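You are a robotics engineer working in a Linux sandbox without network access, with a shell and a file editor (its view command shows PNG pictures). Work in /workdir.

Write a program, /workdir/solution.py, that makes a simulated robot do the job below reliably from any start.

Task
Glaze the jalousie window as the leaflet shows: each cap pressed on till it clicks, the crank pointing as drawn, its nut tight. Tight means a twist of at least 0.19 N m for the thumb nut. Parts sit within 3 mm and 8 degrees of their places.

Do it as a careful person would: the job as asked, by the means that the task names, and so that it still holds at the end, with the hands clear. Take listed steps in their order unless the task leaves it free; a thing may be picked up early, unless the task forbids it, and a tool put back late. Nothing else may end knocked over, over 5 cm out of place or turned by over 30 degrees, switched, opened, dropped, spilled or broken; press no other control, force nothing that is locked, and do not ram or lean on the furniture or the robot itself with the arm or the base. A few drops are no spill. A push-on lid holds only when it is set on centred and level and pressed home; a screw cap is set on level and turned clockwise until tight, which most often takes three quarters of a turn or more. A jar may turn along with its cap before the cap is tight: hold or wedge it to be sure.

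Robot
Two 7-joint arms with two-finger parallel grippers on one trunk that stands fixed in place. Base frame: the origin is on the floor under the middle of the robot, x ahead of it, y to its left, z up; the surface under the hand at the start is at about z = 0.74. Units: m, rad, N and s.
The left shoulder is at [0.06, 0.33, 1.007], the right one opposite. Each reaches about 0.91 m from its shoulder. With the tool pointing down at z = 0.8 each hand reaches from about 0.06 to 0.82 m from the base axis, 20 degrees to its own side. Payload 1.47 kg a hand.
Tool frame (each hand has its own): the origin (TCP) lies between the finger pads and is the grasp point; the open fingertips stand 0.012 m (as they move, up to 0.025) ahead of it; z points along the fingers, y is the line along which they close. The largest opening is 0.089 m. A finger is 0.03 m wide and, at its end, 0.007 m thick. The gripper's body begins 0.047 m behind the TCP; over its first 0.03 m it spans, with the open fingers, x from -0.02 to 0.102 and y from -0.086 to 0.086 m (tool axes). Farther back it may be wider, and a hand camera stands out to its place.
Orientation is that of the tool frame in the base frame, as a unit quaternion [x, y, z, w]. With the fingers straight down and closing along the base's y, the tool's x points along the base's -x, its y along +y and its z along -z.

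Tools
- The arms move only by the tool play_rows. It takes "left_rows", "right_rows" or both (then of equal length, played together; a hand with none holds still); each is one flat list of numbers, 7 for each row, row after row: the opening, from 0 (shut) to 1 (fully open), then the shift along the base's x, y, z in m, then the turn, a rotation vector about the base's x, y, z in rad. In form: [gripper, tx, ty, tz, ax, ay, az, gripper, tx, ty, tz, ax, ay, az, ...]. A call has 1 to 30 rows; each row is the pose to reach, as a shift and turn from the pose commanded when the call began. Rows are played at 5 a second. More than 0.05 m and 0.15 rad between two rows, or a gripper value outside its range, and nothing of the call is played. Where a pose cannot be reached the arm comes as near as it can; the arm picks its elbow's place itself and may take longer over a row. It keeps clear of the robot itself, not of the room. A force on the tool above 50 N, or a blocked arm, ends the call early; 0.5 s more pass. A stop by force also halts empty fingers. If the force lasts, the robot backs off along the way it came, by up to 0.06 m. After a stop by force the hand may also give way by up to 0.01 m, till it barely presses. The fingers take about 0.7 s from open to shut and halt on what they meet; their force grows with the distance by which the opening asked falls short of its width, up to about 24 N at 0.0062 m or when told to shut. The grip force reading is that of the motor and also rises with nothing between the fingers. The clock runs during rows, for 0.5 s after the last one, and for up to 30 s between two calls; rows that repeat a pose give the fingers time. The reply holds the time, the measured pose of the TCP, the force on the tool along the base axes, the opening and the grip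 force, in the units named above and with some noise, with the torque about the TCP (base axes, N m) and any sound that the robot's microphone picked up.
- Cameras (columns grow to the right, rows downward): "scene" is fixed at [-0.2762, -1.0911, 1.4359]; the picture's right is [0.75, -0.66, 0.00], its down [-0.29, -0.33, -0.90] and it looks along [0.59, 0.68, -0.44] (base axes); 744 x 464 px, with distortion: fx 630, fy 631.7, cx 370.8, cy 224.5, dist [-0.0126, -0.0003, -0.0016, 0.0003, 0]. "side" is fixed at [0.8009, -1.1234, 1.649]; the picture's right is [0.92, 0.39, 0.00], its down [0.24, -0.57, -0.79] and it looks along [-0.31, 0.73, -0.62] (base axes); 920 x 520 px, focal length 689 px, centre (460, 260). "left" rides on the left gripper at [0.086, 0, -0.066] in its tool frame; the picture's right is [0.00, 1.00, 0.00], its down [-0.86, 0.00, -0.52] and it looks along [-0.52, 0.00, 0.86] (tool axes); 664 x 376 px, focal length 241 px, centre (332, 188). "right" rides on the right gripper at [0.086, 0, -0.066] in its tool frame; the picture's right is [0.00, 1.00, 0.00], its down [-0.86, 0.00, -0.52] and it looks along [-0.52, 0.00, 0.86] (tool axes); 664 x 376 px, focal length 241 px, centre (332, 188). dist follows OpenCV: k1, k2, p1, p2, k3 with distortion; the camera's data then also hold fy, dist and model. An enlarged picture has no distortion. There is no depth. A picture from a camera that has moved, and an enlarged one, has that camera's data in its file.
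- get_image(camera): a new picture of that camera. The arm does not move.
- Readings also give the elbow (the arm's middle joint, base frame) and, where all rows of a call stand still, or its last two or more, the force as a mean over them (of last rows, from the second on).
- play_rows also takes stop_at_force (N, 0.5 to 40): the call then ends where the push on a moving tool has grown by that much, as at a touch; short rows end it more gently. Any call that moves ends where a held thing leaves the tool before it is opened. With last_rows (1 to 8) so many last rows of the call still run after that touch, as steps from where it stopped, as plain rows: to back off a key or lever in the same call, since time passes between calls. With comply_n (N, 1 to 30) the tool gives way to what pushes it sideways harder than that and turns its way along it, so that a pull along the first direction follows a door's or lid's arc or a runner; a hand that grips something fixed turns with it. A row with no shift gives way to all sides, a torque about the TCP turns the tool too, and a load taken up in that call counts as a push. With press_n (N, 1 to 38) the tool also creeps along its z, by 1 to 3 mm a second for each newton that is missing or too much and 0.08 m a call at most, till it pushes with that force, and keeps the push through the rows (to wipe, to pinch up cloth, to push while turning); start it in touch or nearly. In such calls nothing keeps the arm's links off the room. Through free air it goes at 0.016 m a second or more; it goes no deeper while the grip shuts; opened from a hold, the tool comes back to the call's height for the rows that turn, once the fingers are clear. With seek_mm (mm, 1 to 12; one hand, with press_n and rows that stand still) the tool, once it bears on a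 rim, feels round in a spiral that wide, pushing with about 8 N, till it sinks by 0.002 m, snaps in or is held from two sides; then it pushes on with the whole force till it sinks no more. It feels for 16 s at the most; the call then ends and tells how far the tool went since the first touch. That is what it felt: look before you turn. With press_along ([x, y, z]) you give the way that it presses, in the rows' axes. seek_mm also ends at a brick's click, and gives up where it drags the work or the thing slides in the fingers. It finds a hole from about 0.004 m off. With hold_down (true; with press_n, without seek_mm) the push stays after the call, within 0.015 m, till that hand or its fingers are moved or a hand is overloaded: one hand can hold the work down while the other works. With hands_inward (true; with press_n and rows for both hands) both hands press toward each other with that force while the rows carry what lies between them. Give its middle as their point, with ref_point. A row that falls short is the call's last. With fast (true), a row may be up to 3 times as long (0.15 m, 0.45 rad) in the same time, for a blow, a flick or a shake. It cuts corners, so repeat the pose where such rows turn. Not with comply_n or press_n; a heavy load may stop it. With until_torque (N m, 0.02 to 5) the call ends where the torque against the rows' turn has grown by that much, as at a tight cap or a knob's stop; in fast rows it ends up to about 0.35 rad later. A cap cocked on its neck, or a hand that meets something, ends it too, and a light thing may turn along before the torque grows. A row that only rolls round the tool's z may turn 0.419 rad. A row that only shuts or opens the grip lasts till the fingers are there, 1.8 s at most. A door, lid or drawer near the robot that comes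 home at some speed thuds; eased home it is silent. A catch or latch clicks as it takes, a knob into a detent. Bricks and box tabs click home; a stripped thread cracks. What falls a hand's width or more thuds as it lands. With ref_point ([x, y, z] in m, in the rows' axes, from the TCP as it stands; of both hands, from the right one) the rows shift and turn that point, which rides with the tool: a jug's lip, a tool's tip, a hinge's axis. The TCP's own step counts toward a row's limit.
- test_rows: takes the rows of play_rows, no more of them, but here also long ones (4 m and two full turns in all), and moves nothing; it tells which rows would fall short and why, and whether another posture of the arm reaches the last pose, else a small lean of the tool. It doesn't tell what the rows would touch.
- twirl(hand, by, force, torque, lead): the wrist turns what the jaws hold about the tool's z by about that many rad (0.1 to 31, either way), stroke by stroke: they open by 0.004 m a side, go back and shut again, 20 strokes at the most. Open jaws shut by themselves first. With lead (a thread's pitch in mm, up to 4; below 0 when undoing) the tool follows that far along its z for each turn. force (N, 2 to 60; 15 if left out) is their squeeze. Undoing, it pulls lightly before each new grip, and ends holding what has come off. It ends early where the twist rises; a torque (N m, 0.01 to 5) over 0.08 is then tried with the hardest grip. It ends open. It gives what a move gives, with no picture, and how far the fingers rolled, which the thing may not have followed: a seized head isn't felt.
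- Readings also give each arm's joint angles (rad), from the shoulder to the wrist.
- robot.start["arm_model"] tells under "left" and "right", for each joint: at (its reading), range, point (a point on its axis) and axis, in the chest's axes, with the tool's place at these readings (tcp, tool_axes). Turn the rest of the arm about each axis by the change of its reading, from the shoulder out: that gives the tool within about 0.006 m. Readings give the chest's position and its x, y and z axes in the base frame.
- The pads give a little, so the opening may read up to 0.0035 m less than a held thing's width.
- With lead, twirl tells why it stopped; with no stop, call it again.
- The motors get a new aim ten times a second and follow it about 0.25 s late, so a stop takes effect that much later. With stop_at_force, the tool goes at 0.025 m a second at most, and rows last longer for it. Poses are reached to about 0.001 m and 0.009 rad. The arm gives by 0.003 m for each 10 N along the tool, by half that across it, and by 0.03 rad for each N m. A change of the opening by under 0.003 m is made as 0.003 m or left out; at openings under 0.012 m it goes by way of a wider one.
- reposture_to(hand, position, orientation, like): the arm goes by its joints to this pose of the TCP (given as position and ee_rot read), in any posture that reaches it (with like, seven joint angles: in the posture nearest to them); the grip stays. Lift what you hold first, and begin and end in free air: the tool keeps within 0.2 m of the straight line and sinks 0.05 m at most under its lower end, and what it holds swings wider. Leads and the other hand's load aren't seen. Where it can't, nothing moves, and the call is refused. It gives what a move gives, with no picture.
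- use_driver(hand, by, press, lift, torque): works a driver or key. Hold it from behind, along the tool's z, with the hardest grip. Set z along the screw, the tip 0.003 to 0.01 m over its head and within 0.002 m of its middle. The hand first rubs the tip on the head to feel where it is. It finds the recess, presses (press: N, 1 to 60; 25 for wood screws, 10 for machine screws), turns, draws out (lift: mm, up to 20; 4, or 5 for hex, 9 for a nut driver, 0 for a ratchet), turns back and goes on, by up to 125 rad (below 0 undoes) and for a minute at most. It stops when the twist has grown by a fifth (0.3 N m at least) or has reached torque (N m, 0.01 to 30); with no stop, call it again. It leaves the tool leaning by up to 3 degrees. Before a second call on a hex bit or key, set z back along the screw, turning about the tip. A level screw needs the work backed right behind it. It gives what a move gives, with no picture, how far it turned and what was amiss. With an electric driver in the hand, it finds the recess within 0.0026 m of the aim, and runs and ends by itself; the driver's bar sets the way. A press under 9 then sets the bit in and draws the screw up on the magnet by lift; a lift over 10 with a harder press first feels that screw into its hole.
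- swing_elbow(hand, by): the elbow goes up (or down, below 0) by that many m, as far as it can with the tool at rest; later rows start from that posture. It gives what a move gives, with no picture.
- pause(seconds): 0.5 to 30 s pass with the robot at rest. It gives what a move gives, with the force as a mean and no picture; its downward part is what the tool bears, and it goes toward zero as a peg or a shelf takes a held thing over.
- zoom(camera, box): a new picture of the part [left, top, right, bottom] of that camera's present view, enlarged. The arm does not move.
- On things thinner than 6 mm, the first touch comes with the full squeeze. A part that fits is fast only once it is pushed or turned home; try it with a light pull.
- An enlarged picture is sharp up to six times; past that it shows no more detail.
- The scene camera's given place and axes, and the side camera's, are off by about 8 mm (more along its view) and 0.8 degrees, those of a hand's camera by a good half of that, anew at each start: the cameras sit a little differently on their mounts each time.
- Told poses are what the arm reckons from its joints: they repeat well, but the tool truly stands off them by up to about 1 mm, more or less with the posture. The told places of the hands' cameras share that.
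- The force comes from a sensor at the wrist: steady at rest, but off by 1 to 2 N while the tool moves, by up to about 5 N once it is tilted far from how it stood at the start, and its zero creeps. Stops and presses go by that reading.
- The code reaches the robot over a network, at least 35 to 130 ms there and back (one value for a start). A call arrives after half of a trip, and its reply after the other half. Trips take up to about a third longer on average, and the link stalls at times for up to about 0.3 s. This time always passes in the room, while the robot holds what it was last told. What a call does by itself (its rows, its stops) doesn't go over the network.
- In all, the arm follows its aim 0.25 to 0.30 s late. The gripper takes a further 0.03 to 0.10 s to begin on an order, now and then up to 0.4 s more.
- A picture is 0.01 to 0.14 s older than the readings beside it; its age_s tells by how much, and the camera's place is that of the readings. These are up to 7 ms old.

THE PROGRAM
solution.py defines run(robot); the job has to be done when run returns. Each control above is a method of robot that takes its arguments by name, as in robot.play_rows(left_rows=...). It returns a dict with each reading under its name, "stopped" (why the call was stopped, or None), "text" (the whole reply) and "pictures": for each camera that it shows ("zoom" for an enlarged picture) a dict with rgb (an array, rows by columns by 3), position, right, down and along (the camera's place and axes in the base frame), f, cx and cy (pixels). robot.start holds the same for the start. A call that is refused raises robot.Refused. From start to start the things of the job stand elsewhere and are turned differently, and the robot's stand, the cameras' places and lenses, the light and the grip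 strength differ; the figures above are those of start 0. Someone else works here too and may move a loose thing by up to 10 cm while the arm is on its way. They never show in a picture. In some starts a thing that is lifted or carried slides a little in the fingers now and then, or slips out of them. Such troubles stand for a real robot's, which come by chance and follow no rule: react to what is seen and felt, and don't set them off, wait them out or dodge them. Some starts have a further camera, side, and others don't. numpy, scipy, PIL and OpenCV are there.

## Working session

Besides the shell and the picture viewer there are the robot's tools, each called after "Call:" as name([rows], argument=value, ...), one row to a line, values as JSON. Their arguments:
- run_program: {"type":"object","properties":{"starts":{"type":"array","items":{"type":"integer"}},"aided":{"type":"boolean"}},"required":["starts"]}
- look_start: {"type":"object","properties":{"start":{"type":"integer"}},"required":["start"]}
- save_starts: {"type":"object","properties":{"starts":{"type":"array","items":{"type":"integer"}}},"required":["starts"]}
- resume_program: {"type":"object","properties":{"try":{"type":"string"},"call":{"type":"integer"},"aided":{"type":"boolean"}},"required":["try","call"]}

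Start 0 reads:
t: 0.0
left_position: [0.3889, 0.2506, 1.0531]
left_ee_rot: [0.0, 1.0, 0.0, 0.002]
left_force: [0.0, 0.0, 0.0]
left_ft_torque: [0.0, 0.0, 0.0]
left_grip_width: 0.0888
left_grasp_force: 0.1
left_joint angles: [1.414, -0.819, -0.801, 2.211, -0.553, 1.569, -2.34]
left_elbow: [0.0679, 0.5231, 1.234]
right_position: [0.3684, -0.1337, 1.0889]
right_ee_rot: [0.0, 1.0, 0.0, 0.001]
right_force: [0.0, 0.0, 0.0]
right_ft_torque: [0.0, 0.0, 0.0]
right_grip_width: 0.0888
right_grasp_force: 0.0
right_joint angles: [1.035, -0.414, -0.368, 2.065, -0.147, 1.464, -2.429]
right_elbow: [0.0392, -0.4021, 1.2952]
chest position: [-0.0001, -0.0, 1.007]
chest axes: [[1.0, -0.0002, 0.0], [0.0002, 1.0, 0.0], [0.0, 0.0, 1.0]]
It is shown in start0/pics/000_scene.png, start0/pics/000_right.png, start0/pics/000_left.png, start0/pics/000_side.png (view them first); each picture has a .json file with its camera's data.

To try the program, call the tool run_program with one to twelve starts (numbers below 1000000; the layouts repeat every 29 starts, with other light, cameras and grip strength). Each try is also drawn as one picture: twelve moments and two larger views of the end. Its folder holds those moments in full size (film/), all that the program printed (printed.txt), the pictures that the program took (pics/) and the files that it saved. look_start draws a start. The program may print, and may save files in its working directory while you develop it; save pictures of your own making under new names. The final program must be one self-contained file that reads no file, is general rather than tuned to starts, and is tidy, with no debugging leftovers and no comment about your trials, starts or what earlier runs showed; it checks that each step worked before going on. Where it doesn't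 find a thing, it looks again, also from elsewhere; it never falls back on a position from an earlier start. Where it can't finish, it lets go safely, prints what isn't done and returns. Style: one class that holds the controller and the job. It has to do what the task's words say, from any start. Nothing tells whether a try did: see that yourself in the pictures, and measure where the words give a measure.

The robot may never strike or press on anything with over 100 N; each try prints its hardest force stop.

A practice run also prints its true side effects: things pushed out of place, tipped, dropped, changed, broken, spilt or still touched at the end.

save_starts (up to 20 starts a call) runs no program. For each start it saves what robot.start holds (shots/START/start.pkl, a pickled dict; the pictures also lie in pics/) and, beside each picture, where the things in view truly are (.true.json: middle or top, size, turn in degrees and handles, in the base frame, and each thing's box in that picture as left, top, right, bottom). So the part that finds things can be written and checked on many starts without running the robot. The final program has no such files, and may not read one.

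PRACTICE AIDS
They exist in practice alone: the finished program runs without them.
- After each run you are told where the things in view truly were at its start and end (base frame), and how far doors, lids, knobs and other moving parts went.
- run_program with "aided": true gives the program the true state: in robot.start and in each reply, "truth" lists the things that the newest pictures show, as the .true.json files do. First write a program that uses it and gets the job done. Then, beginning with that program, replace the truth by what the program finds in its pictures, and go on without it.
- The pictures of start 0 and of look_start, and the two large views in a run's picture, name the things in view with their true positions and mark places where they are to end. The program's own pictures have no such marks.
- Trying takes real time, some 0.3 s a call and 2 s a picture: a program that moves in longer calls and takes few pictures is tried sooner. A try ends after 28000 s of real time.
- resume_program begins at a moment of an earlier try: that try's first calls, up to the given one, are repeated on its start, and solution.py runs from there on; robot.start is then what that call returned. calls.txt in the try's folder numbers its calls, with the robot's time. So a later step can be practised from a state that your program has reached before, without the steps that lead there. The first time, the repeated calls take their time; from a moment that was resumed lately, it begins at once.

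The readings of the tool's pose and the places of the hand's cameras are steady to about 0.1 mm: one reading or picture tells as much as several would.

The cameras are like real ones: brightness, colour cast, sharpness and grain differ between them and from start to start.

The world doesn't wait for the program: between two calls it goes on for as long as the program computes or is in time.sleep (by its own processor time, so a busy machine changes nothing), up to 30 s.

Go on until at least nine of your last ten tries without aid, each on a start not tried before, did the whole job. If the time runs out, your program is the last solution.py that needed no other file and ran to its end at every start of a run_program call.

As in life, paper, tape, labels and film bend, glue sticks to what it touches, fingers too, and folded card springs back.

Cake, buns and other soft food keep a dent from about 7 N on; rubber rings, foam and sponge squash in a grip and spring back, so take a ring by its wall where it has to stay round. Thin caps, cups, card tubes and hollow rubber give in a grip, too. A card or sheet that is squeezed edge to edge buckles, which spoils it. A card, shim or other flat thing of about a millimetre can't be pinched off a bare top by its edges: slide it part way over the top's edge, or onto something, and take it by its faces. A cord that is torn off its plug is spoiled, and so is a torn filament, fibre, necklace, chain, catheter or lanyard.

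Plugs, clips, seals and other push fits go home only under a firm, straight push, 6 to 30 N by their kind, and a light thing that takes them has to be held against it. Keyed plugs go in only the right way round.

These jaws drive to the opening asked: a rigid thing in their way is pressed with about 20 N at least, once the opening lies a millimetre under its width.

```bash
cd /workdir; ls -laR . | head -50; cat start0/pics/*.json; nproc; free -g; python3 -c "import cv2, scipy, numpy, sys; print(cv2.__version__, scipy.__version__, numpy.__version__, sys.version)"
```

```text
.:
total 16
drwxr-xr-x  4 agent agent 4096 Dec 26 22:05 .
drwxr-xr-x 22 root  root  4096 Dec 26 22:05 ..
drwxr-xr-x  2 agent agent 4096 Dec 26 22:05 pics
drwxr-xr-x  3 agent agent 4096 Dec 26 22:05 start0

./pics:
total 8
drwxr-xr-x 2 agent agent 4096 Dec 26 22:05 .
drwxr-xr-x 4 agent agent 4096 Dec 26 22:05 ..

./start0:
total 12
drwxr-xr-x 3 agent agent 4096 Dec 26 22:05 .
drwxr-xr-x 4 agent agent 4096 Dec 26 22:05 ..
drwxr-xr-x 2 agent agent 4096 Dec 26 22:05 pics

./start0/pics:
total 1960
drwxr-xr-x 2 agent agent   4096 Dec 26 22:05 .
drwxr-xr-x 3 agent agent   4096 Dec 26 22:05 ..
-rw-r--r-- 1 agent agent    194 Jan  1  1970 000_left.json
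-rw-r--r-- 1 agent agent 332017 Jan  1  1970 000_left.png
-rw-r--r-- 1 agent agent    191 Jan  1  1970 000_right.json
-rw-r--r-- 1 agent agent 355481 Jan  1  1970 000_right.png
-rw-r--r-- 1 agent agent    278 Jan  1  1970 000_scene.json
-rw-r--r-- 1 agent agent 470856 Jan  1  1970 000_scene.png
-rw-r--r-- 1 agent agent    197 Jan  1  1970 000_side.json
-rw-r--r-- 1 agent agent 818740 Jan  1  1970 000_side.png
{"position": [0.3018, 0.2502, 1.1187], "right": [-0.0004, 1.0, 0.0013], "down": [0.855, -0.0004, 0.5186], "along": [0.5186, 0.0012, -0.855], "f": 241.4, "cx": 332.0, "cy": 188.0, "age_s": 0.124}{"position": [0.2821, -0.1332, 1.155], "right": [0.0, 1.0, 0.001], "down": [0.8554, -0.0006, 0.5179], "along": [0.5179, 0.0008, -0.8554], "f": 241.4, "cx": 332.0, "cy": 188.0, "age_s": 0.127}{"position": [-0.2762, -1.0911, 1.4359], "right": [0.7519, -0.6593, 0.0], "down": [-0.29, -0.3307, -0.8981], "along": [0.5921, 0.6753, -0.4398], "f": 630.0, "cx": 370.8, "cy": 224.5, "fy": 631.7, "dist": [-0.0126, -0.0003, -0.0016, 0.0003, 0], "model": "radial", "age_s": 0.139}{"position": [0.8009, -1.1234, 1.649], "right": [0.9214, 0.3885, 0.0], "down": [0.2391, -0.5671, -0.7882], "along": [-0.3062, 0.7263, -0.6154], "f": 689.1, "cx": 460.0, "cy": 260.0, "age_s": 0.112}2
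               total        used        free      shared  buff/cache   available
Mem:               3           0           3           0           0           3
Swap:              0           0           0
4.12.0 1.16.1 2.3.5 3.13.15 (main, Aug  5 2026, 12:25:43) [GCC 15.3.0]
```

View /workdir/start0/pics/000_scene.png

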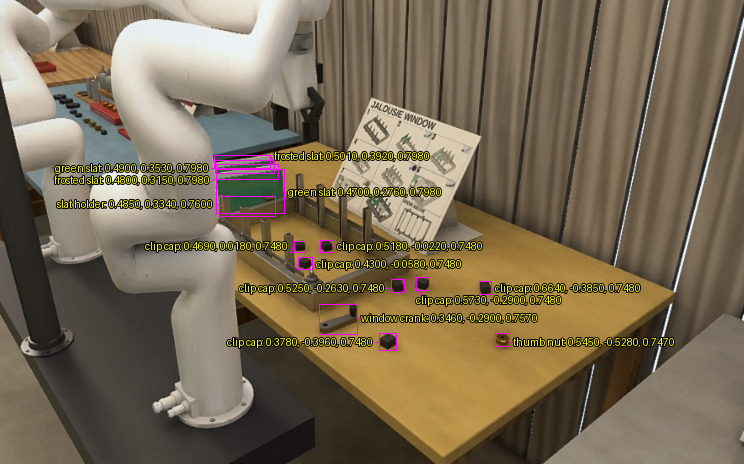

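View /workdir/start0/pics/000_right.png

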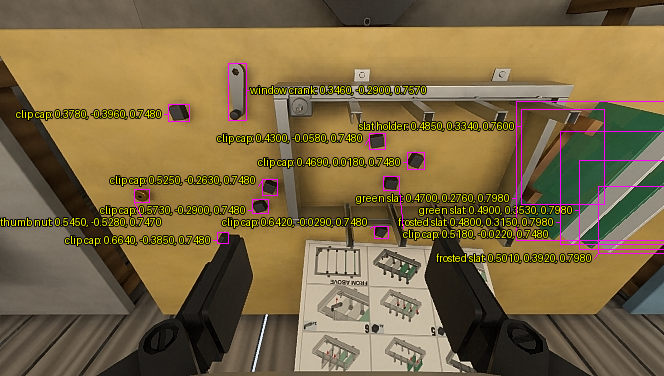

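View /workdir/start0/pics/000_left.png

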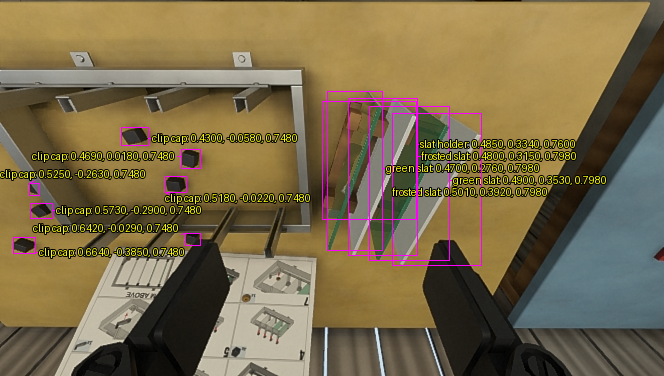

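View /workdir/start0/pics/000_side.png

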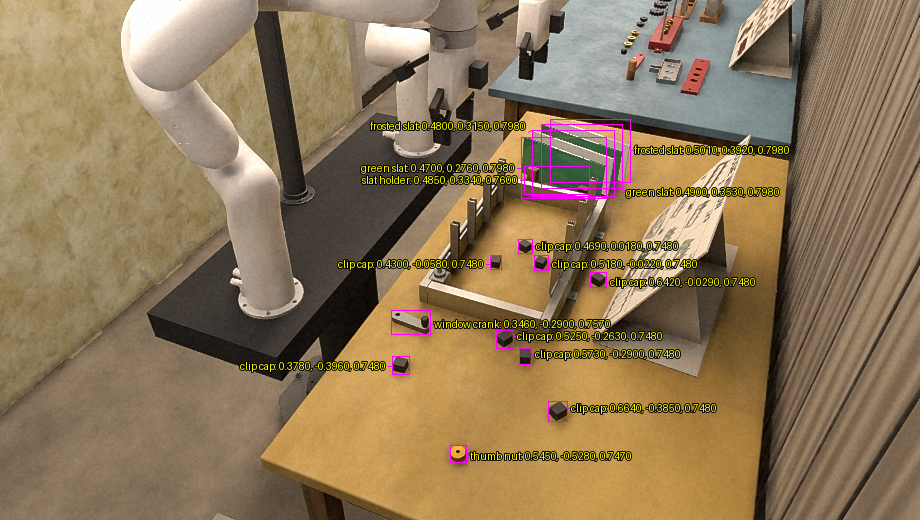

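Call:
save_starts(starts=[0,1,2,3,4,5,6,7,8,9,10,11,12,13,14])

```text
shots/0: start.pkl, pics/000_scene.true.json, pics/000_right.true.json, pics/000_left.true.json, pics/000_side.true.json
shots/1: start.pkl, pics/000_scene.true.json, pics/000_right.true.json, pics/000_left.true.json, pics/000_side.true.json
shots/2: start.pkl, pics/000_scene.true.json, pics/000_right.true.json, pics/000_left.true.json, pics/000_side.true.json
shots/3: start.pkl, pics/000_scene.true.json, pics/000_right.true.json, pics/000_left.true.json, pics/000_side.true.json
shots/4: start.pkl, pics/000_scene.true.json, pics/000_right.true.json, pics/000_left.true.json, pics/000_side.true.json
shots/5: start.pkl, pics/000_scene.true.json, pics/000_right.true.json, pics/000_left.true.json, pics/000_side.true.json
shots/6: start.pkl, pics/000_scene.true.json, pics/000_right.true.json, pics/000_left.true.json, pics/000_side.true.json
shots/7: start.pkl, pics/000_scene.true.json, pics/000_right.true.json, pics/000_left.true.json, pics/000_side.true.json
shots/8: start.pkl, pics/000_scene.true.json, pics/000_right.true.json, pics/000_left.true.json, pics/000_side.true.json
shots/9: start.pkl, pics/000_scene.true.json, pics/000_right.true.json, pics/000_left.true.json, pics/000_side.true.json
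shots/10: start.pkl, pics/000_scene.true.json, pics/000_right.true.json, pics/000_left.true.json, pics/000_side.true.json
shots/11: start.pkl, pics/000_scene.true.json, pics/000_right.true.json, pics/000_left.true.json, pics/000_side.true.json
shots/12: start.pkl, pics/000_scene.true.json, pics/000_right.true.json, pics/000_left.true.json, pics/000_side.true.json
shots/13: start.pkl, pics/000_scene.true.json, pics/000_right.true.json, pics/000_left.true.json, pics/000_side.true.json
shots/14: start.pkl, pics/000_scene.true.json, pics/000_right.true.json, pics/000_left.true.json, pics/000_side.true.json
```

```bash
cd /workdir; cat > solution.py <<'E'
import numpy as np
def run(robot):
    print({k:(v if k not in('pictures',) else list(v)) for k,v in robot.start.items()})
    r=robot.zoom(camera='scene',box=[325,90,490,250])
    print(r['text'])
    print({k:(v if k!='rgb' else v.shape) for k,v in r['pictures']['zoom'].items()})
    r=robot.zoom(camera='right',box=[280,230,500,376])
    r=robot.zoom(camera='scene',box=[210,150,410,340])
    r=robot.zoom(camera='side',box=[390,150,630,350])
    r=robot.zoom(camera='right',box=[220,55,400,160])
    r=robot.zoom(camera='left',box=[300,80,500,270])
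E
```

```text
(no output)
```

Call:
run_program(starts=[0], aided=true)

```text
start 0: the program ran to its end; ended at 0 s after 6 calls; force stops 0; side effects: none; picture: runs/002_start0/film.png
truly, at the start (base frame, m): green slat middle [0.49, 0.353, 0.798], turned -105.0 degrees; green slat middle [0.47, 0.276, 0.798], turned -105.0 degrees; frosted slat middle [0.501, 0.392, 0.798], turned -105.0 degrees; frosted slat middle [0.48, 0.315, 0.798], turned -105.0 degrees; window crank middle [0.346, -0.29, 0.757], turned -8.0 degrees; clip cap middle [0.43, -0.058, 0.748], turned -169.0 degrees; clip cap middle [0.469, 0.018, 0.748], turned 69.0 degrees; clip cap middle [0.664, -0.385, 0.748], turned 147.0 degrees; clip cap middle [0.573, -0.29, 0.748], turned 19.0 degrees; clip cap middle [0.378, -0.396, 0.748], turned -85.0 degrees; clip cap middle [0.525, -0.263, 0.748], turned -26.0 degrees; clip cap middle [0.518, -0.022, 0.748], turned -7.0 degrees; clip cap middle [0.642, -0.029, 0.748], turned -114.0 degrees; thumb nut middle [0.545, -0.528, 0.747], turned -17.0 degrees; slat holder middle [0.485, 0.334, 0.76], turned -105.0 degrees
truly, at the end (base frame, m): green slat middle [0.49, 0.353, 0.798], turned -105.0 degrees; green slat middle [0.47, 0.276, 0.798], turned -105.0 degrees; frosted slat middle [0.501, 0.392, 0.798], turned -105.0 degrees; frosted slat middle [0.48, 0.315, 0.798], turned -105.0 degrees; window crank middle [0.346, -0.29, 0.757], turned -8.0 degrees; clip cap middle [0.43, -0.058, 0.748], turned -169.0 degrees; clip cap middle [0.469, 0.018, 0.748], turned 69.0 degrees; clip cap middle [0.664, -0.385, 0.748], turned 147.0 degrees; clip cap middle [0.573, -0.29, 0.748], turned 19.0 degrees; clip cap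 middle [0.378, -0.396, 0.748], turned -85.0 degrees; clip cap middle [0.525, -0.263, 0.748], turned -26.0 degrees; clip cap middle [0.518, -0.022, 0.748], turned -7.0 degrees; clip cap middle [0.642, -0.029, 0.748], turned -114.0 degrees; thumb nut middle [0.545, -0.528, 0.747], turned -17.0 degrees; slat holder middle [0.485, 0.334, 0.76], turned -105.0 degrees
e': 'clip cap', 'centre': [0.518, -0.022, 0.748], 'size': [0.02, 0.023, 0.017], 'yaw': -7.0, 'tilt': 0, 'foot_top_z': [0.74, 0.757]}, {'name': 'clip cap', 'centre': [0.642, -0.029, 0.748], 'size': [0.02, 0.023, 0.017], 'yaw': -114.0, 'tilt': 0, 'foot_top_z': [0.74, 0.757]}, {'name': 'thumb nut', 'centre': [0.545, -0.528, 0.747], 'size': [0.025, 0.025, 0.014], 'yaw': -17.0, 'tilt': 0, 'foot_top_z': [0.74, 0.754]}, {'name': 'slat holder', 'centre': [0.485, 0.334, 0.76], 'size': [0.16, 0.18, 0.04], 'yaw': -105.0, 'tilt': 0, 'foot_top_z': [0.74, 0.78]}], 'pictures': ['scene', 'right', 'left', 'side'], 'arm_model': {'left': {'at': [1.41354, -0.81891, -0.80058, 2.21098, -0.55379, 1.5687, -2.34084], 'range': [[-3.05433, 3.05433], [-2.02458, 2.05949], [-3.05433, 3.05433], [-0.05236, 3.15905], [-3.05433, 3.05433], [-1.65806, 3.10669], [-3.05433, 3.05433]], 'point': [[0.06, 0.33, 0.0], [0.06, 0.33, 0.0], [0.0265, 0.5414, 0.2001], [0.0676, 0.5226, 0.2268], [0.3353, 0.3051, 0.2928], [0.3353, 0.3051, 0.2928], [0.3885, 0.2506, 0.1959]], 'axis': [[0.0, 0.0, -1.0], [0.9877, 0.1566, 0.0], [0.1144, -0.7214, -0.683], [0.611, 0.5932, -0.5243], [-0.6965, 0.7175, 0.0002], [0.7175, 0.6965, 0.002], [-0.0028, 0.0, 1.0]], 'slides': [False, False, False, False, False, False, False], 'tcp': [0.389, 0.2506, 0.0461], 'tool_axes': [[-1.0, -0.0006, -0.0028], [-0.0006, 1.0, 0.0], [0.0028, 0.0, -1.0]]}, 'right': {'at': [1.03498, -0.41312, -0.36757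, 2.06507, -0.14678, 1.46468, -2.4302], 'range': [[-3.05433, 3.05433], [-2.02458, 2.05949], [-3.05433, 3.05433], [-0.05236, 3.15905], [-3.05433, 3.05433], [-1.65806, 3.10669], [-3.05433, 3.05433]], 'point': [[0.06, -0.33, 0.0], [0.06, -0.33, 0.0], [-0.0001, -0.4312, 0.2683], [0.0391, -0.4022, 0.288], [0.3105, -0.1831, 0.3284], [0.3105, -0.1831, 0.3284], [0.3682, -0.1335, 0.2315]], 'axis': [[0.0, 0.0, 1.0], [-0.8599, 0.5105, 0.0], [-0.205, -0.3452, 0.9159], [-0.6344, 0.7594, 0.1443], [0.7533, 0.6493, -0.1047], [-0.6529, 0.7574, -0.0012], [0.0017, -0.0001, -1.0]], 'slides': [False, False, False, False, False, False, False], 'tcp': [0.3685, -0.1335, 0.0817], 'tool_axes': [[-1.0, -0.0001, -0.0017], [-0.0001, 1.0, -0.0001], [0.0017, -0.0001, -1.0]]}}}
2.89 times; it has an f, cx and cy of its own
{'position': array([-0.2762, -1.0911,  1.4359]), 'right': array([ 0.7519, -0.6593,  0.    ]), 'down': array([-0.29  , -0.3307, -0.8981]), 'along': array([ 0.5921,  0.6753, -0.4398]), 'f': 1823.0, 'cx': 265.7, 'cy': 387.9, 'age_s': 0.119, 'rgb': (462, 744, 3)}
```

```bash
cd /workdir; ls -R runs | head -40; cat shots/0/pics/000_right.true.json; echo; head -c 1500 runs/002_start0/printed.txt; cat runs/002_start0/calls.txt
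```

```text
runs:
002_start0

runs/002_start0:
calls.txt
film
film.png
pics
printed.txt
solution.py

runs/002_start0/film:
00_0s.png
01_0s.png
02_0s.png
03_0s.png
04_0s.png
05_0s.png
06_0s.png
07_0s.png
08_0s.png
09_0s.png
10_0s.png
11_0s.png

runs/002_start0/pics:
000_left.json
000_left.png
000_right.json
000_right.png
000_scene.json
000_scene.png
000_side.json
000_side.png
001_zoom.json
001_zoom.png
002_zoom.json
002_zoom.png
003_zoom.json
003_zoom.png
{"time_s": 0.0, "things": [{"name": "green slat", "centre": [0.49, 0.353, 0.798], "size": [0.006, 0.22, 0.1], "yaw": -105.0, "tilt": 0, "foot_top_z": [0.748, 0.848], "box": [579, 160, 664, 249]}, {"name": "green slat", "centre": [0.47, 0.276, 0.798], "size": [0.006, 0.22, 0.1], "yaw": -105.0, "tilt": 0, "foot_top_z": [0.748, 0.848], "box": [516, 101, 664, 240]}, {"name": "frosted slat", "centre": [0.501, 0.392, 0.798], "size": [0.006, 0.22, 0.1], "yaw": -105.0, "tilt": 0, "foot_top_z": [0.748, 0.848], "box": [598, 186, 664, 253]}, {"name": "frosted slat", "centre": [0.48, 0.315, 0.798], "size": [0.006, 0.22, 0.1], "yaw": -105.0, "tilt": 0, "foot_top_z": [0.748, 0.848], "box": [560, 131, 664, 244]}, {"name": "window crank", "centre": [0.346, -0.29, 0.757], "size": [0.08, 0.024, 0.034], "yaw": -8.0, "tilt": 0, "foot_top_z": [0.74, 0.774], "box": [228, 63, 246, 120]}, {"name": "clip cap", "centre": [0.43, -0.058, 0.748], "size": [0.02, 0.023, 0.017], "yaw": -169.0, "tilt": 0, "foot_top_z": [0.74, 0.757], "box": [369, 133, 385, 149]}, {"name": "clip cap", "centre": [0.469, 0.018, 0.748], "size": [0.02, 0.023, 0.017], "yaw": 69.0, "tilt": 0, "foot_top_z": [0.74, 0.757], "box": [407, 152, 424, 169]}, {"name": "clip cap", "centre": [0.664, -0.385, 0.748], "size": [0.02, 0.023, 0.017], "yaw": 147.0, "tilt": 0, "foot_top_z": [0.74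, 0.757], "box": [217, 232, 228, 243]}, {"name": "clip cap", "centre": [0.573, -0.29, 0.748], "size": [0.02, 0.023, 0.017], "yaw": 19.0, "tilt": 0, "foot_top_z": [0.74, 0.757], "box": [252, 199, 268, 213]}, {"name": "clip cap", "centre": [0.378, -0.396, 0.748], "size": [0.02, 0.023, 0.017], "yaw": -85.0, "tilt": 0, "foot_top_z": [0.74, 0.757], "box": [168, 104, 189, 121]}, {"name": "clip cap", "centre": [0.525, -0.263, 0.748], "size": [0.02, 0.023, 0.017], "yaw": -26.0, "tilt": 0, "foot_top_z": [0.74, 0.757], "box": [262, 179, 277, 195]}, {"name": "clip cap", "centre": [0.518, -0.022, 0.748], "size": [0.02, 0.023, 0.017], "yaw": -7.0, "tilt": 0, "foot_top_z": [0.74, 0.757], "box": [383, 176, 399, 190]}, {"name": "clip cap", "centre": [0.642, -0.029, 0.748], "size": [0.02, 0.023, 0.017], "yaw": -114.0, "tilt": 0, "foot_top_z": [0.74, 0.757], "box": [374, 226, 388, 238]}, {"name": "thumb nut", "centre": [0.545, -0.528, 0.747], "size": [0.025, 0.025, 0.014], "yaw": -17.0, "tilt": 0, "foot_top_z": [0.74, 0.754], "box": [134, 189, 149, 202]}, {"name": "slat holder", "centre": [0.485, 0.334, 0.76], "size": [0.16, 0.18, 0.04], "yaw": -105.0, "tilt": 0, "foot_top_z": [0.74, 0.78], "box": [521, 109, 604, 204]}]}
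{'stopped': None, 'text': 't: 0.0\nleft_position: [0.3889, 0.2506, 1.0531]\nleft_ee_rot: [0.0, 1.0, 0.0, 0.002]\nleft_force: [0.0, 0.0, 0.0]\nleft_ft_torque: [0.0, 0.0, 0.0]\nleft_grip_width: 0.0888\nleft_grasp_force: 0.1\nleft_joint angles: [1.414, -0.819, -0.801, 2.211, -0.553, 1.569, -2.34]\nleft_elbow: [0.0679, 0.5231, 1.234]\nright_position: [0.3684, -0.1337, 1.0889]\nright_ee_rot: [0.0, 1.0, 0.0, 0.001]\nright_force: [0.0, 0.0, 0.0]\nright_ft_torque: [0.0, 0.0, 0.0]\nright_grip_width: 0.0888\nright_grasp_force: 0.0\nright_joint angles: [1.035, -0.414, -0.368, 2.065, -0.147, 1.464, -2.429]\nright_elbow: [0.0392, -0.4021, 1.2952]\nchest position: [-0.0001, -0.0, 1.007]\nchest axes: [[1.0, -0.0002, 0.0], [0.0002, 1.0, 0.0], [0.0, 0.0, 1.0]]', 't': 0.0, 'left_position': [0.3889, 0.2506, 1.0531], 'left_ee_rot': [0.0, 1.0, 0.0, 0.002], 'left_force': [0.0, 0.0, 0.0], 'left_ft_torque': [0.0, 0.0, 0.0], 'left_grip_width': 0.0888, 'left_grasp_force': 0.1, 'left_joint angles': [1.414, -0.819, -0.801, 2.211, -0.553, 1.569, -2.34], 'left_elbow': [0.0679, 0.5231, 1.234], 'right_position': [0.3684, -0.1337, 1.0889], 'right_ee_rot': [0.0, 1.0, 0.0, 0.001], 'right_force': [0.0, 0.0, 0.0], 'right_ft_torque': [0.0, 0.0, 0.0], 'right_grip_width': 0.0888, 'right_grasp_force': 0.0, 'right_joint angles': [1.035, -0.414, -0.368, 2.065, -0.147, 1.464, -2.429], 'right_elbow': [0.0392, -0.4021, 1.2952], 'chest position': [-0.0001, -0.0, 1.007], 'chest axes': [[1.0, -0.0002, 0.0], [0.0002, 1.0, 0.1 0.1 s zoom
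2 0.1 s zoom
3 0.2 s zoom
4 0.3 s zoom
5 0.4 s zoom
6 0.5 s zoom
```

View /workdir/runs/002_start0/pics/001_zoom.png

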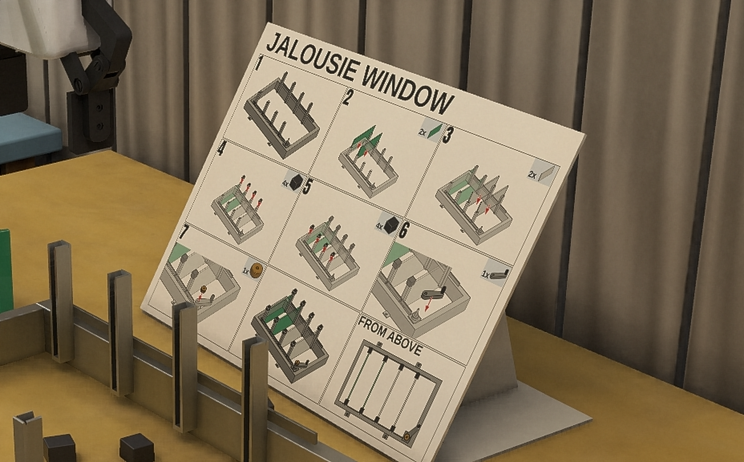

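View /workdir/runs/002_start0/pics/003_zoom.png

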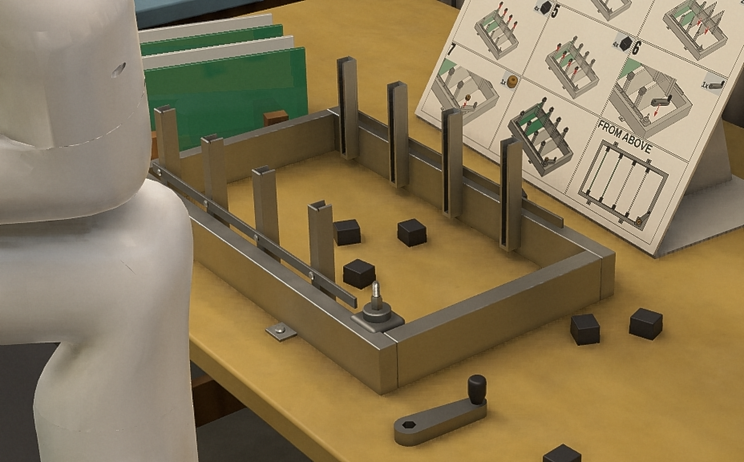

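View /workdir/runs/002_start0/pics/004_zoom.png

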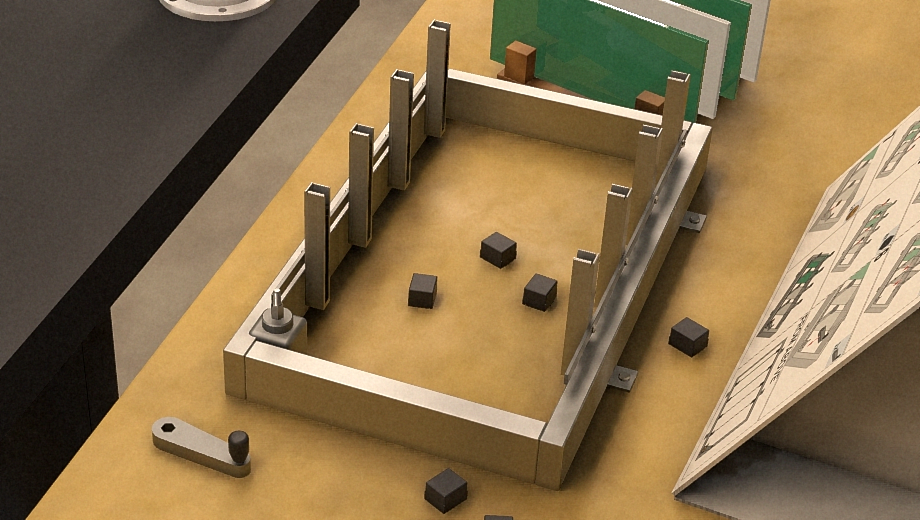

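View /workdir/runs/002_start0/pics/005_zoom.png

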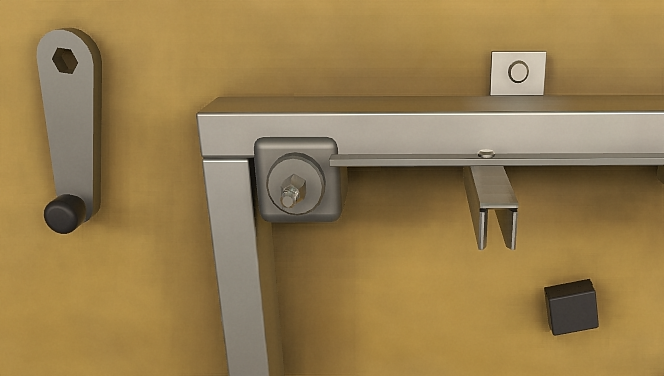

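```bash
cd /workdir; cat > mont.py <<'E'
import sys,cv2,numpy as np
def mont(files,out,cols=3,w=None,labels=True):
    ims=[cv2.imread(f) if isinstance(f,str) else f for f in files]
    w=w or ims[0].shape[1]
    ims=[cv2.resize(i,(w,int(i.shape[0]*w/i.shape[1])),interpolation=cv2.INTER_AREA) for i in ims]
    h=max(i.shape[0] for i in ims)
    rows=(len(ims)+cols-1)//cols
    M=np.zeros((rows*h,cols*w,3),np.uint8)
    for k,i in enumerate(ims):
        M[k//cols*h:k//cols*h+i.shape[0],k%cols*w:k%cols*w+w]=i
        if labels and isinstance(files[k],str): cv2.putText(M,files[k][-34:],(k%cols*w+4,k//cols*h+14),0,.45,(0,255,255),1)
    cv2.imwrite(out,M)
if __name__=='__main__':
    mont(sys.argv[4:],sys.argv[1],int(sys.argv[2]),int(sys.argv[3]))
E
mkdir -p v; ls shots/1/pics; python3 mont.py v/a.png 3 620 $(for i in 1 2 3 4 5 6 7 8 9 10 11 12; do echo shots/$i/pics/000_scene.png; done)
python3 - <<'E'
import json,pickle
for s in range(15):
    st=pickle.load(open(f'shots/{s}/start.pkl','rb'))
    T={}
    for c in st['pictures']:
        for t in json.load(open(f'shots/{s}/pics/000_{c}.true.json'))['things']:
            T[(t['name'],tuple(t['centre']))]=t
    print(s,list(st['pictures']),st['left_position'],st['right_position'],st['chest position'],len(T))
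    names={}
    for (n,c),t in T.items(): names.setdefault(n,[]).append(t)
    print('   ',{n:(len(v),v[0]['size']) for n,v in names.items()})
E
```

```text
000_left.json
000_left.png
000_left.true.json
000_right.json
000_right.png
000_right.true.json
000_scene.json
000_scene.png
000_scene.true.json
000_side.json
000_side.png
000_side.true.json
0 ['scene', 'right', 'left', 'side'] [0.3889, 0.2506, 1.0531] [0.3684, -0.1337, 1.0889] [-0.0001, -0.0, 1.007] 15
    {'green slat': (2, [0.006, 0.22, 0.1]), 'frosted slat': (2, [0.006, 0.22, 0.1]), 'window crank': (1, [0.08, 0.024, 0.034]), 'clip cap': (8, [0.02, 0.023, 0.017]), 'thumb nut': (1, [0.025, 0.025, 0.014]), 'slat holder': (1, [0.16, 0.18, 0.04])}
1 ['scene', 'right', 'left', 'side'] [0.4449, 0.2821, 1.0536] [0.4321, -0.1655, 1.0551] [-0.0002, 0.0001, 1.007] 16
    {'green slat': (2, [0.006, 0.22, 0.1]), 'frosted slat': (2, [0.006, 0.22, 0.1]), 'window crank': (1, [0.08, 0.024, 0.034]), 'clip cap': (8, [0.02, 0.023, 0.017]), 'thumb nut': (1, [0.025, 0.025, 0.014]), 'slat holder': (1, [0.16, 0.18, 0.04]), 'leaflet': (1, [0.42, 0.193, 0.265])}
2 ['scene', 'right', 'left', 'side'] [0.4076, 0.3167, 1.0587] [0.4578, -0.0692, 1.1399] [0.0, 0.0001, 1.007] 15
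    {'green slat': (2, [0.006, 0.22, 0.1]), 'frosted slat': (2, [0.006, 0.22, 0.1]), 'window crank': (1, [0.08, 0.024, 0.034]), 'clip cap': (8, [0.02, 0.023, 0.017]), 'thumb nut': (1, [0.025, 0.025, 0.014]), 'slat holder': (1, [0.16, 0.18, 0.04])}
3 ['scene', 'right', 'left', 'side'] [0.4218, 0.3314, 1.0527] [0.3766, -0.1075, 1.1038] [0.0001, -0.0001, 1.007] 15
    {'green slat': (2, [0.006, 0.22, 0.1]), 'frosted slat': (2, [0.006, 0.22, 0.1]), 'window crank': (1, [0.08, 0.024, 0.034]), 'clip cap': (8, [0.02, 0.023, 0.017]), 'thumb nut': (1, [0.025, 0.025, 0.014]), 'slat holder': (1, [0.16, 0.18, 0.04])}
4 ['scene', 'right', 'left', 'side'] [0.3611, 0.1527, 1.1124] [0.4181, -0.1984, 1.0581] [0.0, -0.0001, 1.0069] 14
    {'green slat': (2, [0.006, 0.22, 0.1]), 'frosted slat': (2, [0.006, 0.22, 0.1]), 'window crank': (1, [0.08, 0.024, 0.034]), 'clip cap': (8, [0.02, 0.023, 0.017]), 'thumb nut': (1, [0.025, 0.025, 0.014])}
5 ['scene', 'right', 'left', 'side'] [0.3593, 0.1559, 1.0853] [0.3598, -0.1543, 1.1246] [-0.0, 0.0001, 1.0072] 14
    {'green slat': (2, [0.006, 0.22, 0.1]), 'frosted slat': (2, [0.006, 0.22, 0.1]), 'window crank': (1, [0.08, 0.024, 0.034]), 'clip cap': (8, [0.02, 0.023, 0.017]), 'thumb nut': (1, [0.025, 0.025, 0.014])}
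6 ['scene', 'right', 'left', 'side'] [0.358, 0.1584, 1.1343] [0.3617, -0.15, 1.1123] [-0.0, 0.0001, 1.0069] 14
    {'green slat': (2, [0.006, 0.22, 0.1]), 'frosted slat': (2, [0.006, 0.22, 0.1]), 'window crank': (1, [0.08, 0.024, 0.034]), 'clip cap': (8, [0.02, 0.023, 0.017]), 'thumb nut': (1, [0.025, 0.025, 0.014])}
7 ['scene', 'right', 'left', 'side'] [0.358, 0.1577, 1.1355] [0.4265, -0.1796, 1.0805] [0.0001, 0.0001, 1.0069] 15
    {'green slat': (2, [0.006, 0.22, 0.1]), 'frosted slat': (2, [0.006, 0.22, 0.1]), 'window crank': (1, [0.08, 0.024, 0.034]), 'clip cap': (8, [0.02, 0.023, 0.017]), 'thumb nut': (1, [0.025, 0.025, 0.014]), 'slat holder': (1, [0.16, 0.18, 0.04])}
8 ['scene', 'right', 'left', 'side'] [0.3728, 0.1211, 1.1394] [0.4327, -0.1649, 1.0671] [-0.0001, 0.0001, 1.0071] 15
    {'green slat': (2, [0.006, 0.22, 0.1]), 'frosted slat': (2, [0.006, 0.22, 0.1]), 'window crank': (1, [0.08, 0.024, 0.034]), 'clip cap': (8, [0.02, 0.023, 0.017]), 'thumb nut': (1, [0.025, 0.025, 0.014]), 'slat holder': (1, [0.16, 0.18, 0.04])}
9 ['scene', 'right', 'left', 'side'] [0.3873, 0.0567, 1.0545] [0.4058, -0.2232, 1.0809] [-0.0001, 0.0002, 1.007] 15
    {'green slat': (2, [0.006, 0.22, 0.1]), 'frosted slat': (2, [0.006, 0.22, 0.1]), 'window crank': (1, [0.08, 0.024, 0.034]), 'clip cap': (8, [0.02, 0.023, 0.017]), 'thumb nut': (1, [0.025, 0.025, 0.014]), 'slat holder': (1, [0.16, 0.18, 0.04])}
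10 ['scene', 'right', 'left', 'side'] [0.3621, 0.1487, 1.132] [0.3952, -0.2413, 1.0921] [0.0001, 0.0001, 1.0071] 14
    {'green slat': (2, [0.006, 0.22, 0.1]), 'frosted slat': (2, [0.006, 0.22, 0.1]), 'window crank': (1, [0.08, 0.024, 0.034]), 'clip cap': (8, [0.02, 0.023, 0.017]), 'thumb nut': (1, [0.025, 0.025, 0.014])}
11 ['scene', 'right', 'left', 'side'] [0.3487, 0.6073, 1.0603] [0.3633, -0.1446, 1.0846] [0.0001, -0.0001, 1.0071] 14
    {'green slat': (2, [0.006, 0.22, 0.1]), 'frosted slat': (2, [0.006, 0.22, 0.1]), 'window crank': (1, [0.08, 0.024, 0.034]), 'clip cap': (8, [0.02, 0.023, 0.017]), 'thumb nut': (1, [0.025, 0.025, 0.014])}
12 ['scene', 'right', 'left', 'side'] [0.4137, 0.3885, 1.0461] [0.5011, -0.0694, 1.1105] [-0.0, 0.0001, 1.0071] 15
    {'green slat': (2, [0.006, 0.22, 0.1]), 'frosted slat': (2, [0.006, 0.22, 0.1]), 'window crank': (1, [0.08, 0.024, 0.034]), 'clip cap': (8, [0.02, 0.023, 0.017]), 'thumb nut': (1, [0.025, 0.025, 0.014]), 'slat holder': (1, [0.16, 0.18, 0.04])}
13 ['scene', 'right', 'left', 'side'] [0.4229, 0.1887, 1.0529] [0.3656, -0.1402, 1.1266] [-0.0001, -0.0001, 1.0069] 15
    {'green slat': (2, [0.006, 0.22, 0.1]), 'frosted slat': (2, [0.006, 0.22, 0.1]), 'window crank': (1, [0.08, 0.024, 0.034]), 'clip cap': (8, [0.02, 0.023, 0.017]), 'thumb nut': (1, [0.025, 0.025, 0.014]), 'slat holder': (1, [0.16, 0.18, 0.04])}
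14 ['scene', 'right', 'left', 'side'] [0.3255, 0.6301, 1.051] [0.3771, -0.1029, 1.1] [0.0002, -0.0001, 1.0071] 14
    {'green slat': (2, [0.006, 0.22, 0.1]), 'frosted slat': (2, [0.006, 0.22, 0.1]), 'window crank': (1, [0.08, 0.024, 0.034]), 'clip cap': (8, [0.02, 0.023, 0.017]), 'thumb nut': (1, [0.025, 0.025, 0.014])}
```

View /workdir/v/a.png

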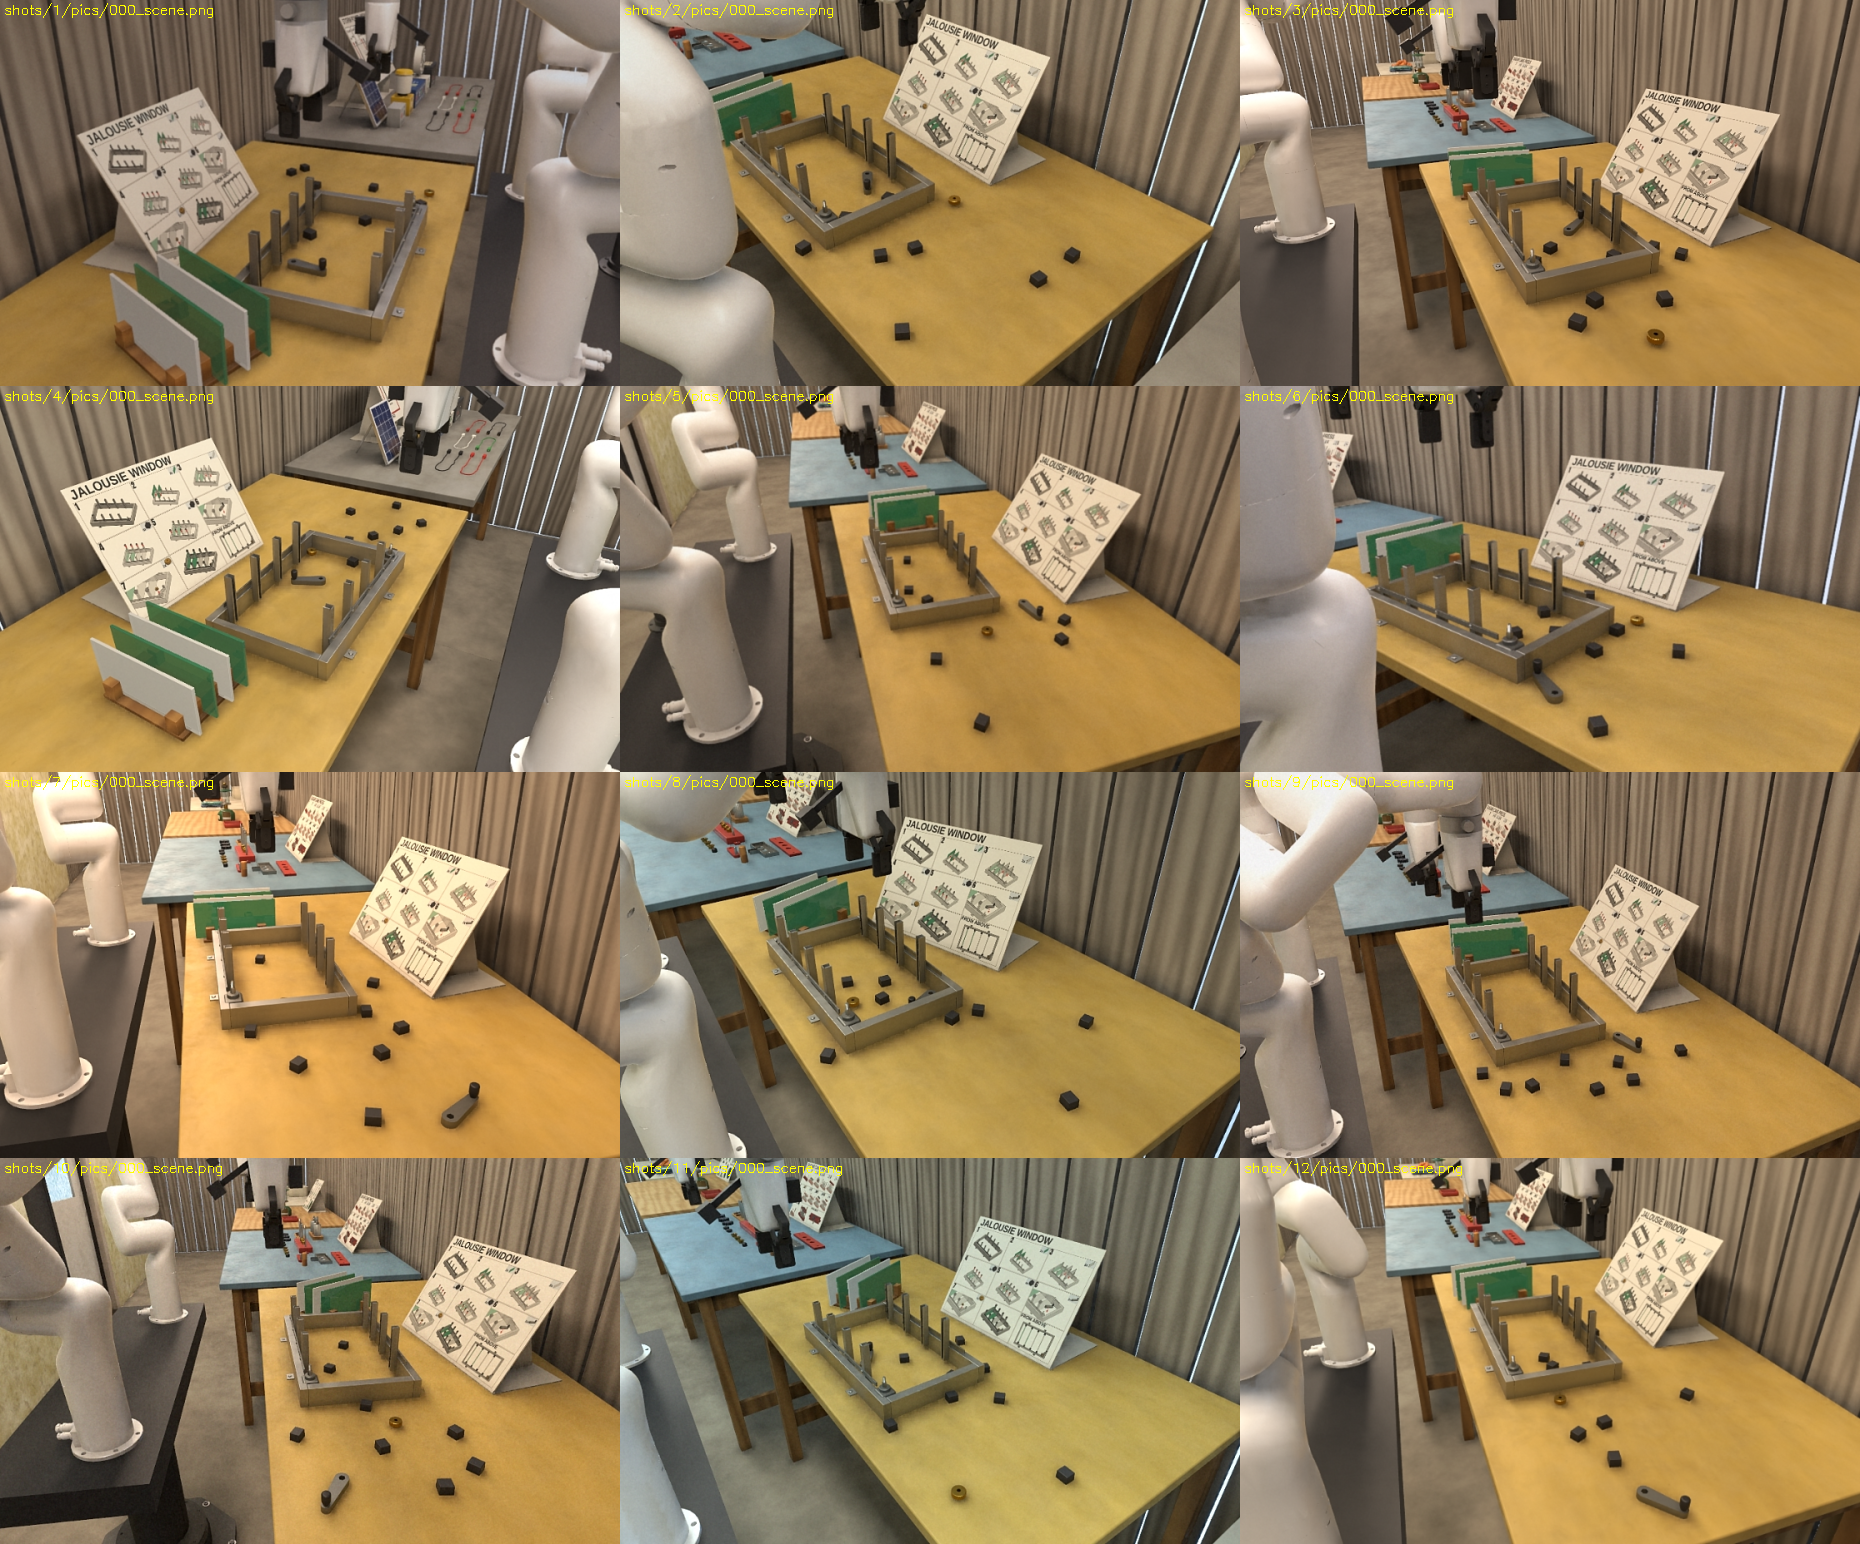

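```bash
cd /workdir; cat > lib0.py <<'E'
import numpy as np, cv2, pickle, os, time
from scipy.spatial.transform import Rotation as Rot
np.set_printoptions(precision=4,suppress=True,linewidth=160)
DOWN=np.diag([-1.,1,-1])
def Rz(a): return Rot.from_rotvec([0,0,a]).as_matrix()
def Ry(a): return Rot.from_rotvec([0,a,0]).as_matrix()
def Rx(a): return Rot.from_rotvec([a,0,0]).as_matrix()
D=np.radians
class B:
    def __init__(s,robot):
        s.r=robot; s.last=robot.start
        s.p={h:np.array(robot.start[h+'_position'],float) for h in('left','right')}
        s.R={h:Rot.from_quat(robot.start[h+'_ee_rot']).as_matrix() for h in('left','right')}
        s.g={h:min(1,robot.start[h+'_grip_width']/.0888) for h in('left','right')}
        s.log=[]
    def sync(s,h):
        s.p[h]=np.array(s.last[h+'_position'],float); s.R[h]=Rot.from_quat(s.last[h+'_ee_rot']).as_matrix()
    def go(s,h,p=None,R=None,g=None,step=.04,rstep=.14,hold=0,v=True,**kw):
        p=s.p[h] if p is None else np.array(p,float); R=s.R[h] if R is None else R
        if g is not None: s.g[h]=g
        while True:
            d=p-s.p[h]; w=Rot.from_matrix(R@s.R[h].T).as_rotvec()
            n=max(1,int(np.ceil(max(np.linalg.norm(d)/step,np.linalg.norm(w)/rstep))))
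            m=min(n,30-hold)
            rows=[[s.g[h],*(d*k/n),*(w*k/n)] for k in range(1,m+1)]
            if m==n: rows+=[rows[-1]]*hold
            s.last=s.r.play_rows(**{h+'_rows':[float(x) for r in rows for x in r]},**kw)
            s.p[h]=s.p[h]+d*m/n; s.R[h]=Rot.from_rotvec(w*m/n).as_matrix()@s.R[h]
            if s.last['stopped'] or 'press_n' in kw or 'comply_n' in kw: s.sync(h); break
            if m==n: break
        if v: s.show(h)
        return s.last
    def show(s,h):
        L=s.last
        ex=[l for l in L['text'].split('\n') if not l.startswith(('left_','right_','chest','t:'))]
        print(L['t'],h,L[h+'_position'],'err',np.round(1000*(np.array(L[h+'_position'])-s.p[h]),1),'F',L[h+'_force'],'T',L[h+'_ft_torque'],'w',L[h+'_grip_width'],L[h+'_grasp_force'],'STOP' if L['stopped'] else '',ex,list(L.get('pictures',[])))
    def img(s,c): return s.r.get_image(camera=c)['pictures'][c]
    def zoom(s,c,box): return s.r.zoom(camera=c,box=[float(b) for b in box])['pictures']['zoom']
E
cat > e1.py <<'E'
def run(robot):
    b=B(robot)
    print(os.getcwd())
    b.go('left',[.35,.4,1.1])
    b.go('right',[.52,.0,1.03],Ry(D(-25))@DOWN)
    print(b.last['text']); print(b.last.keys())
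    im=b.img('right')
    b.zoom('right',[180,60,480,330])
    for y in (70,150,230):
      for x in (200,290,380):
        b.zoom('right',[x-20,y-5,x+110,y+85])
E
cat lib0.py e1.py > solution.py
```

```text
(no output)
```

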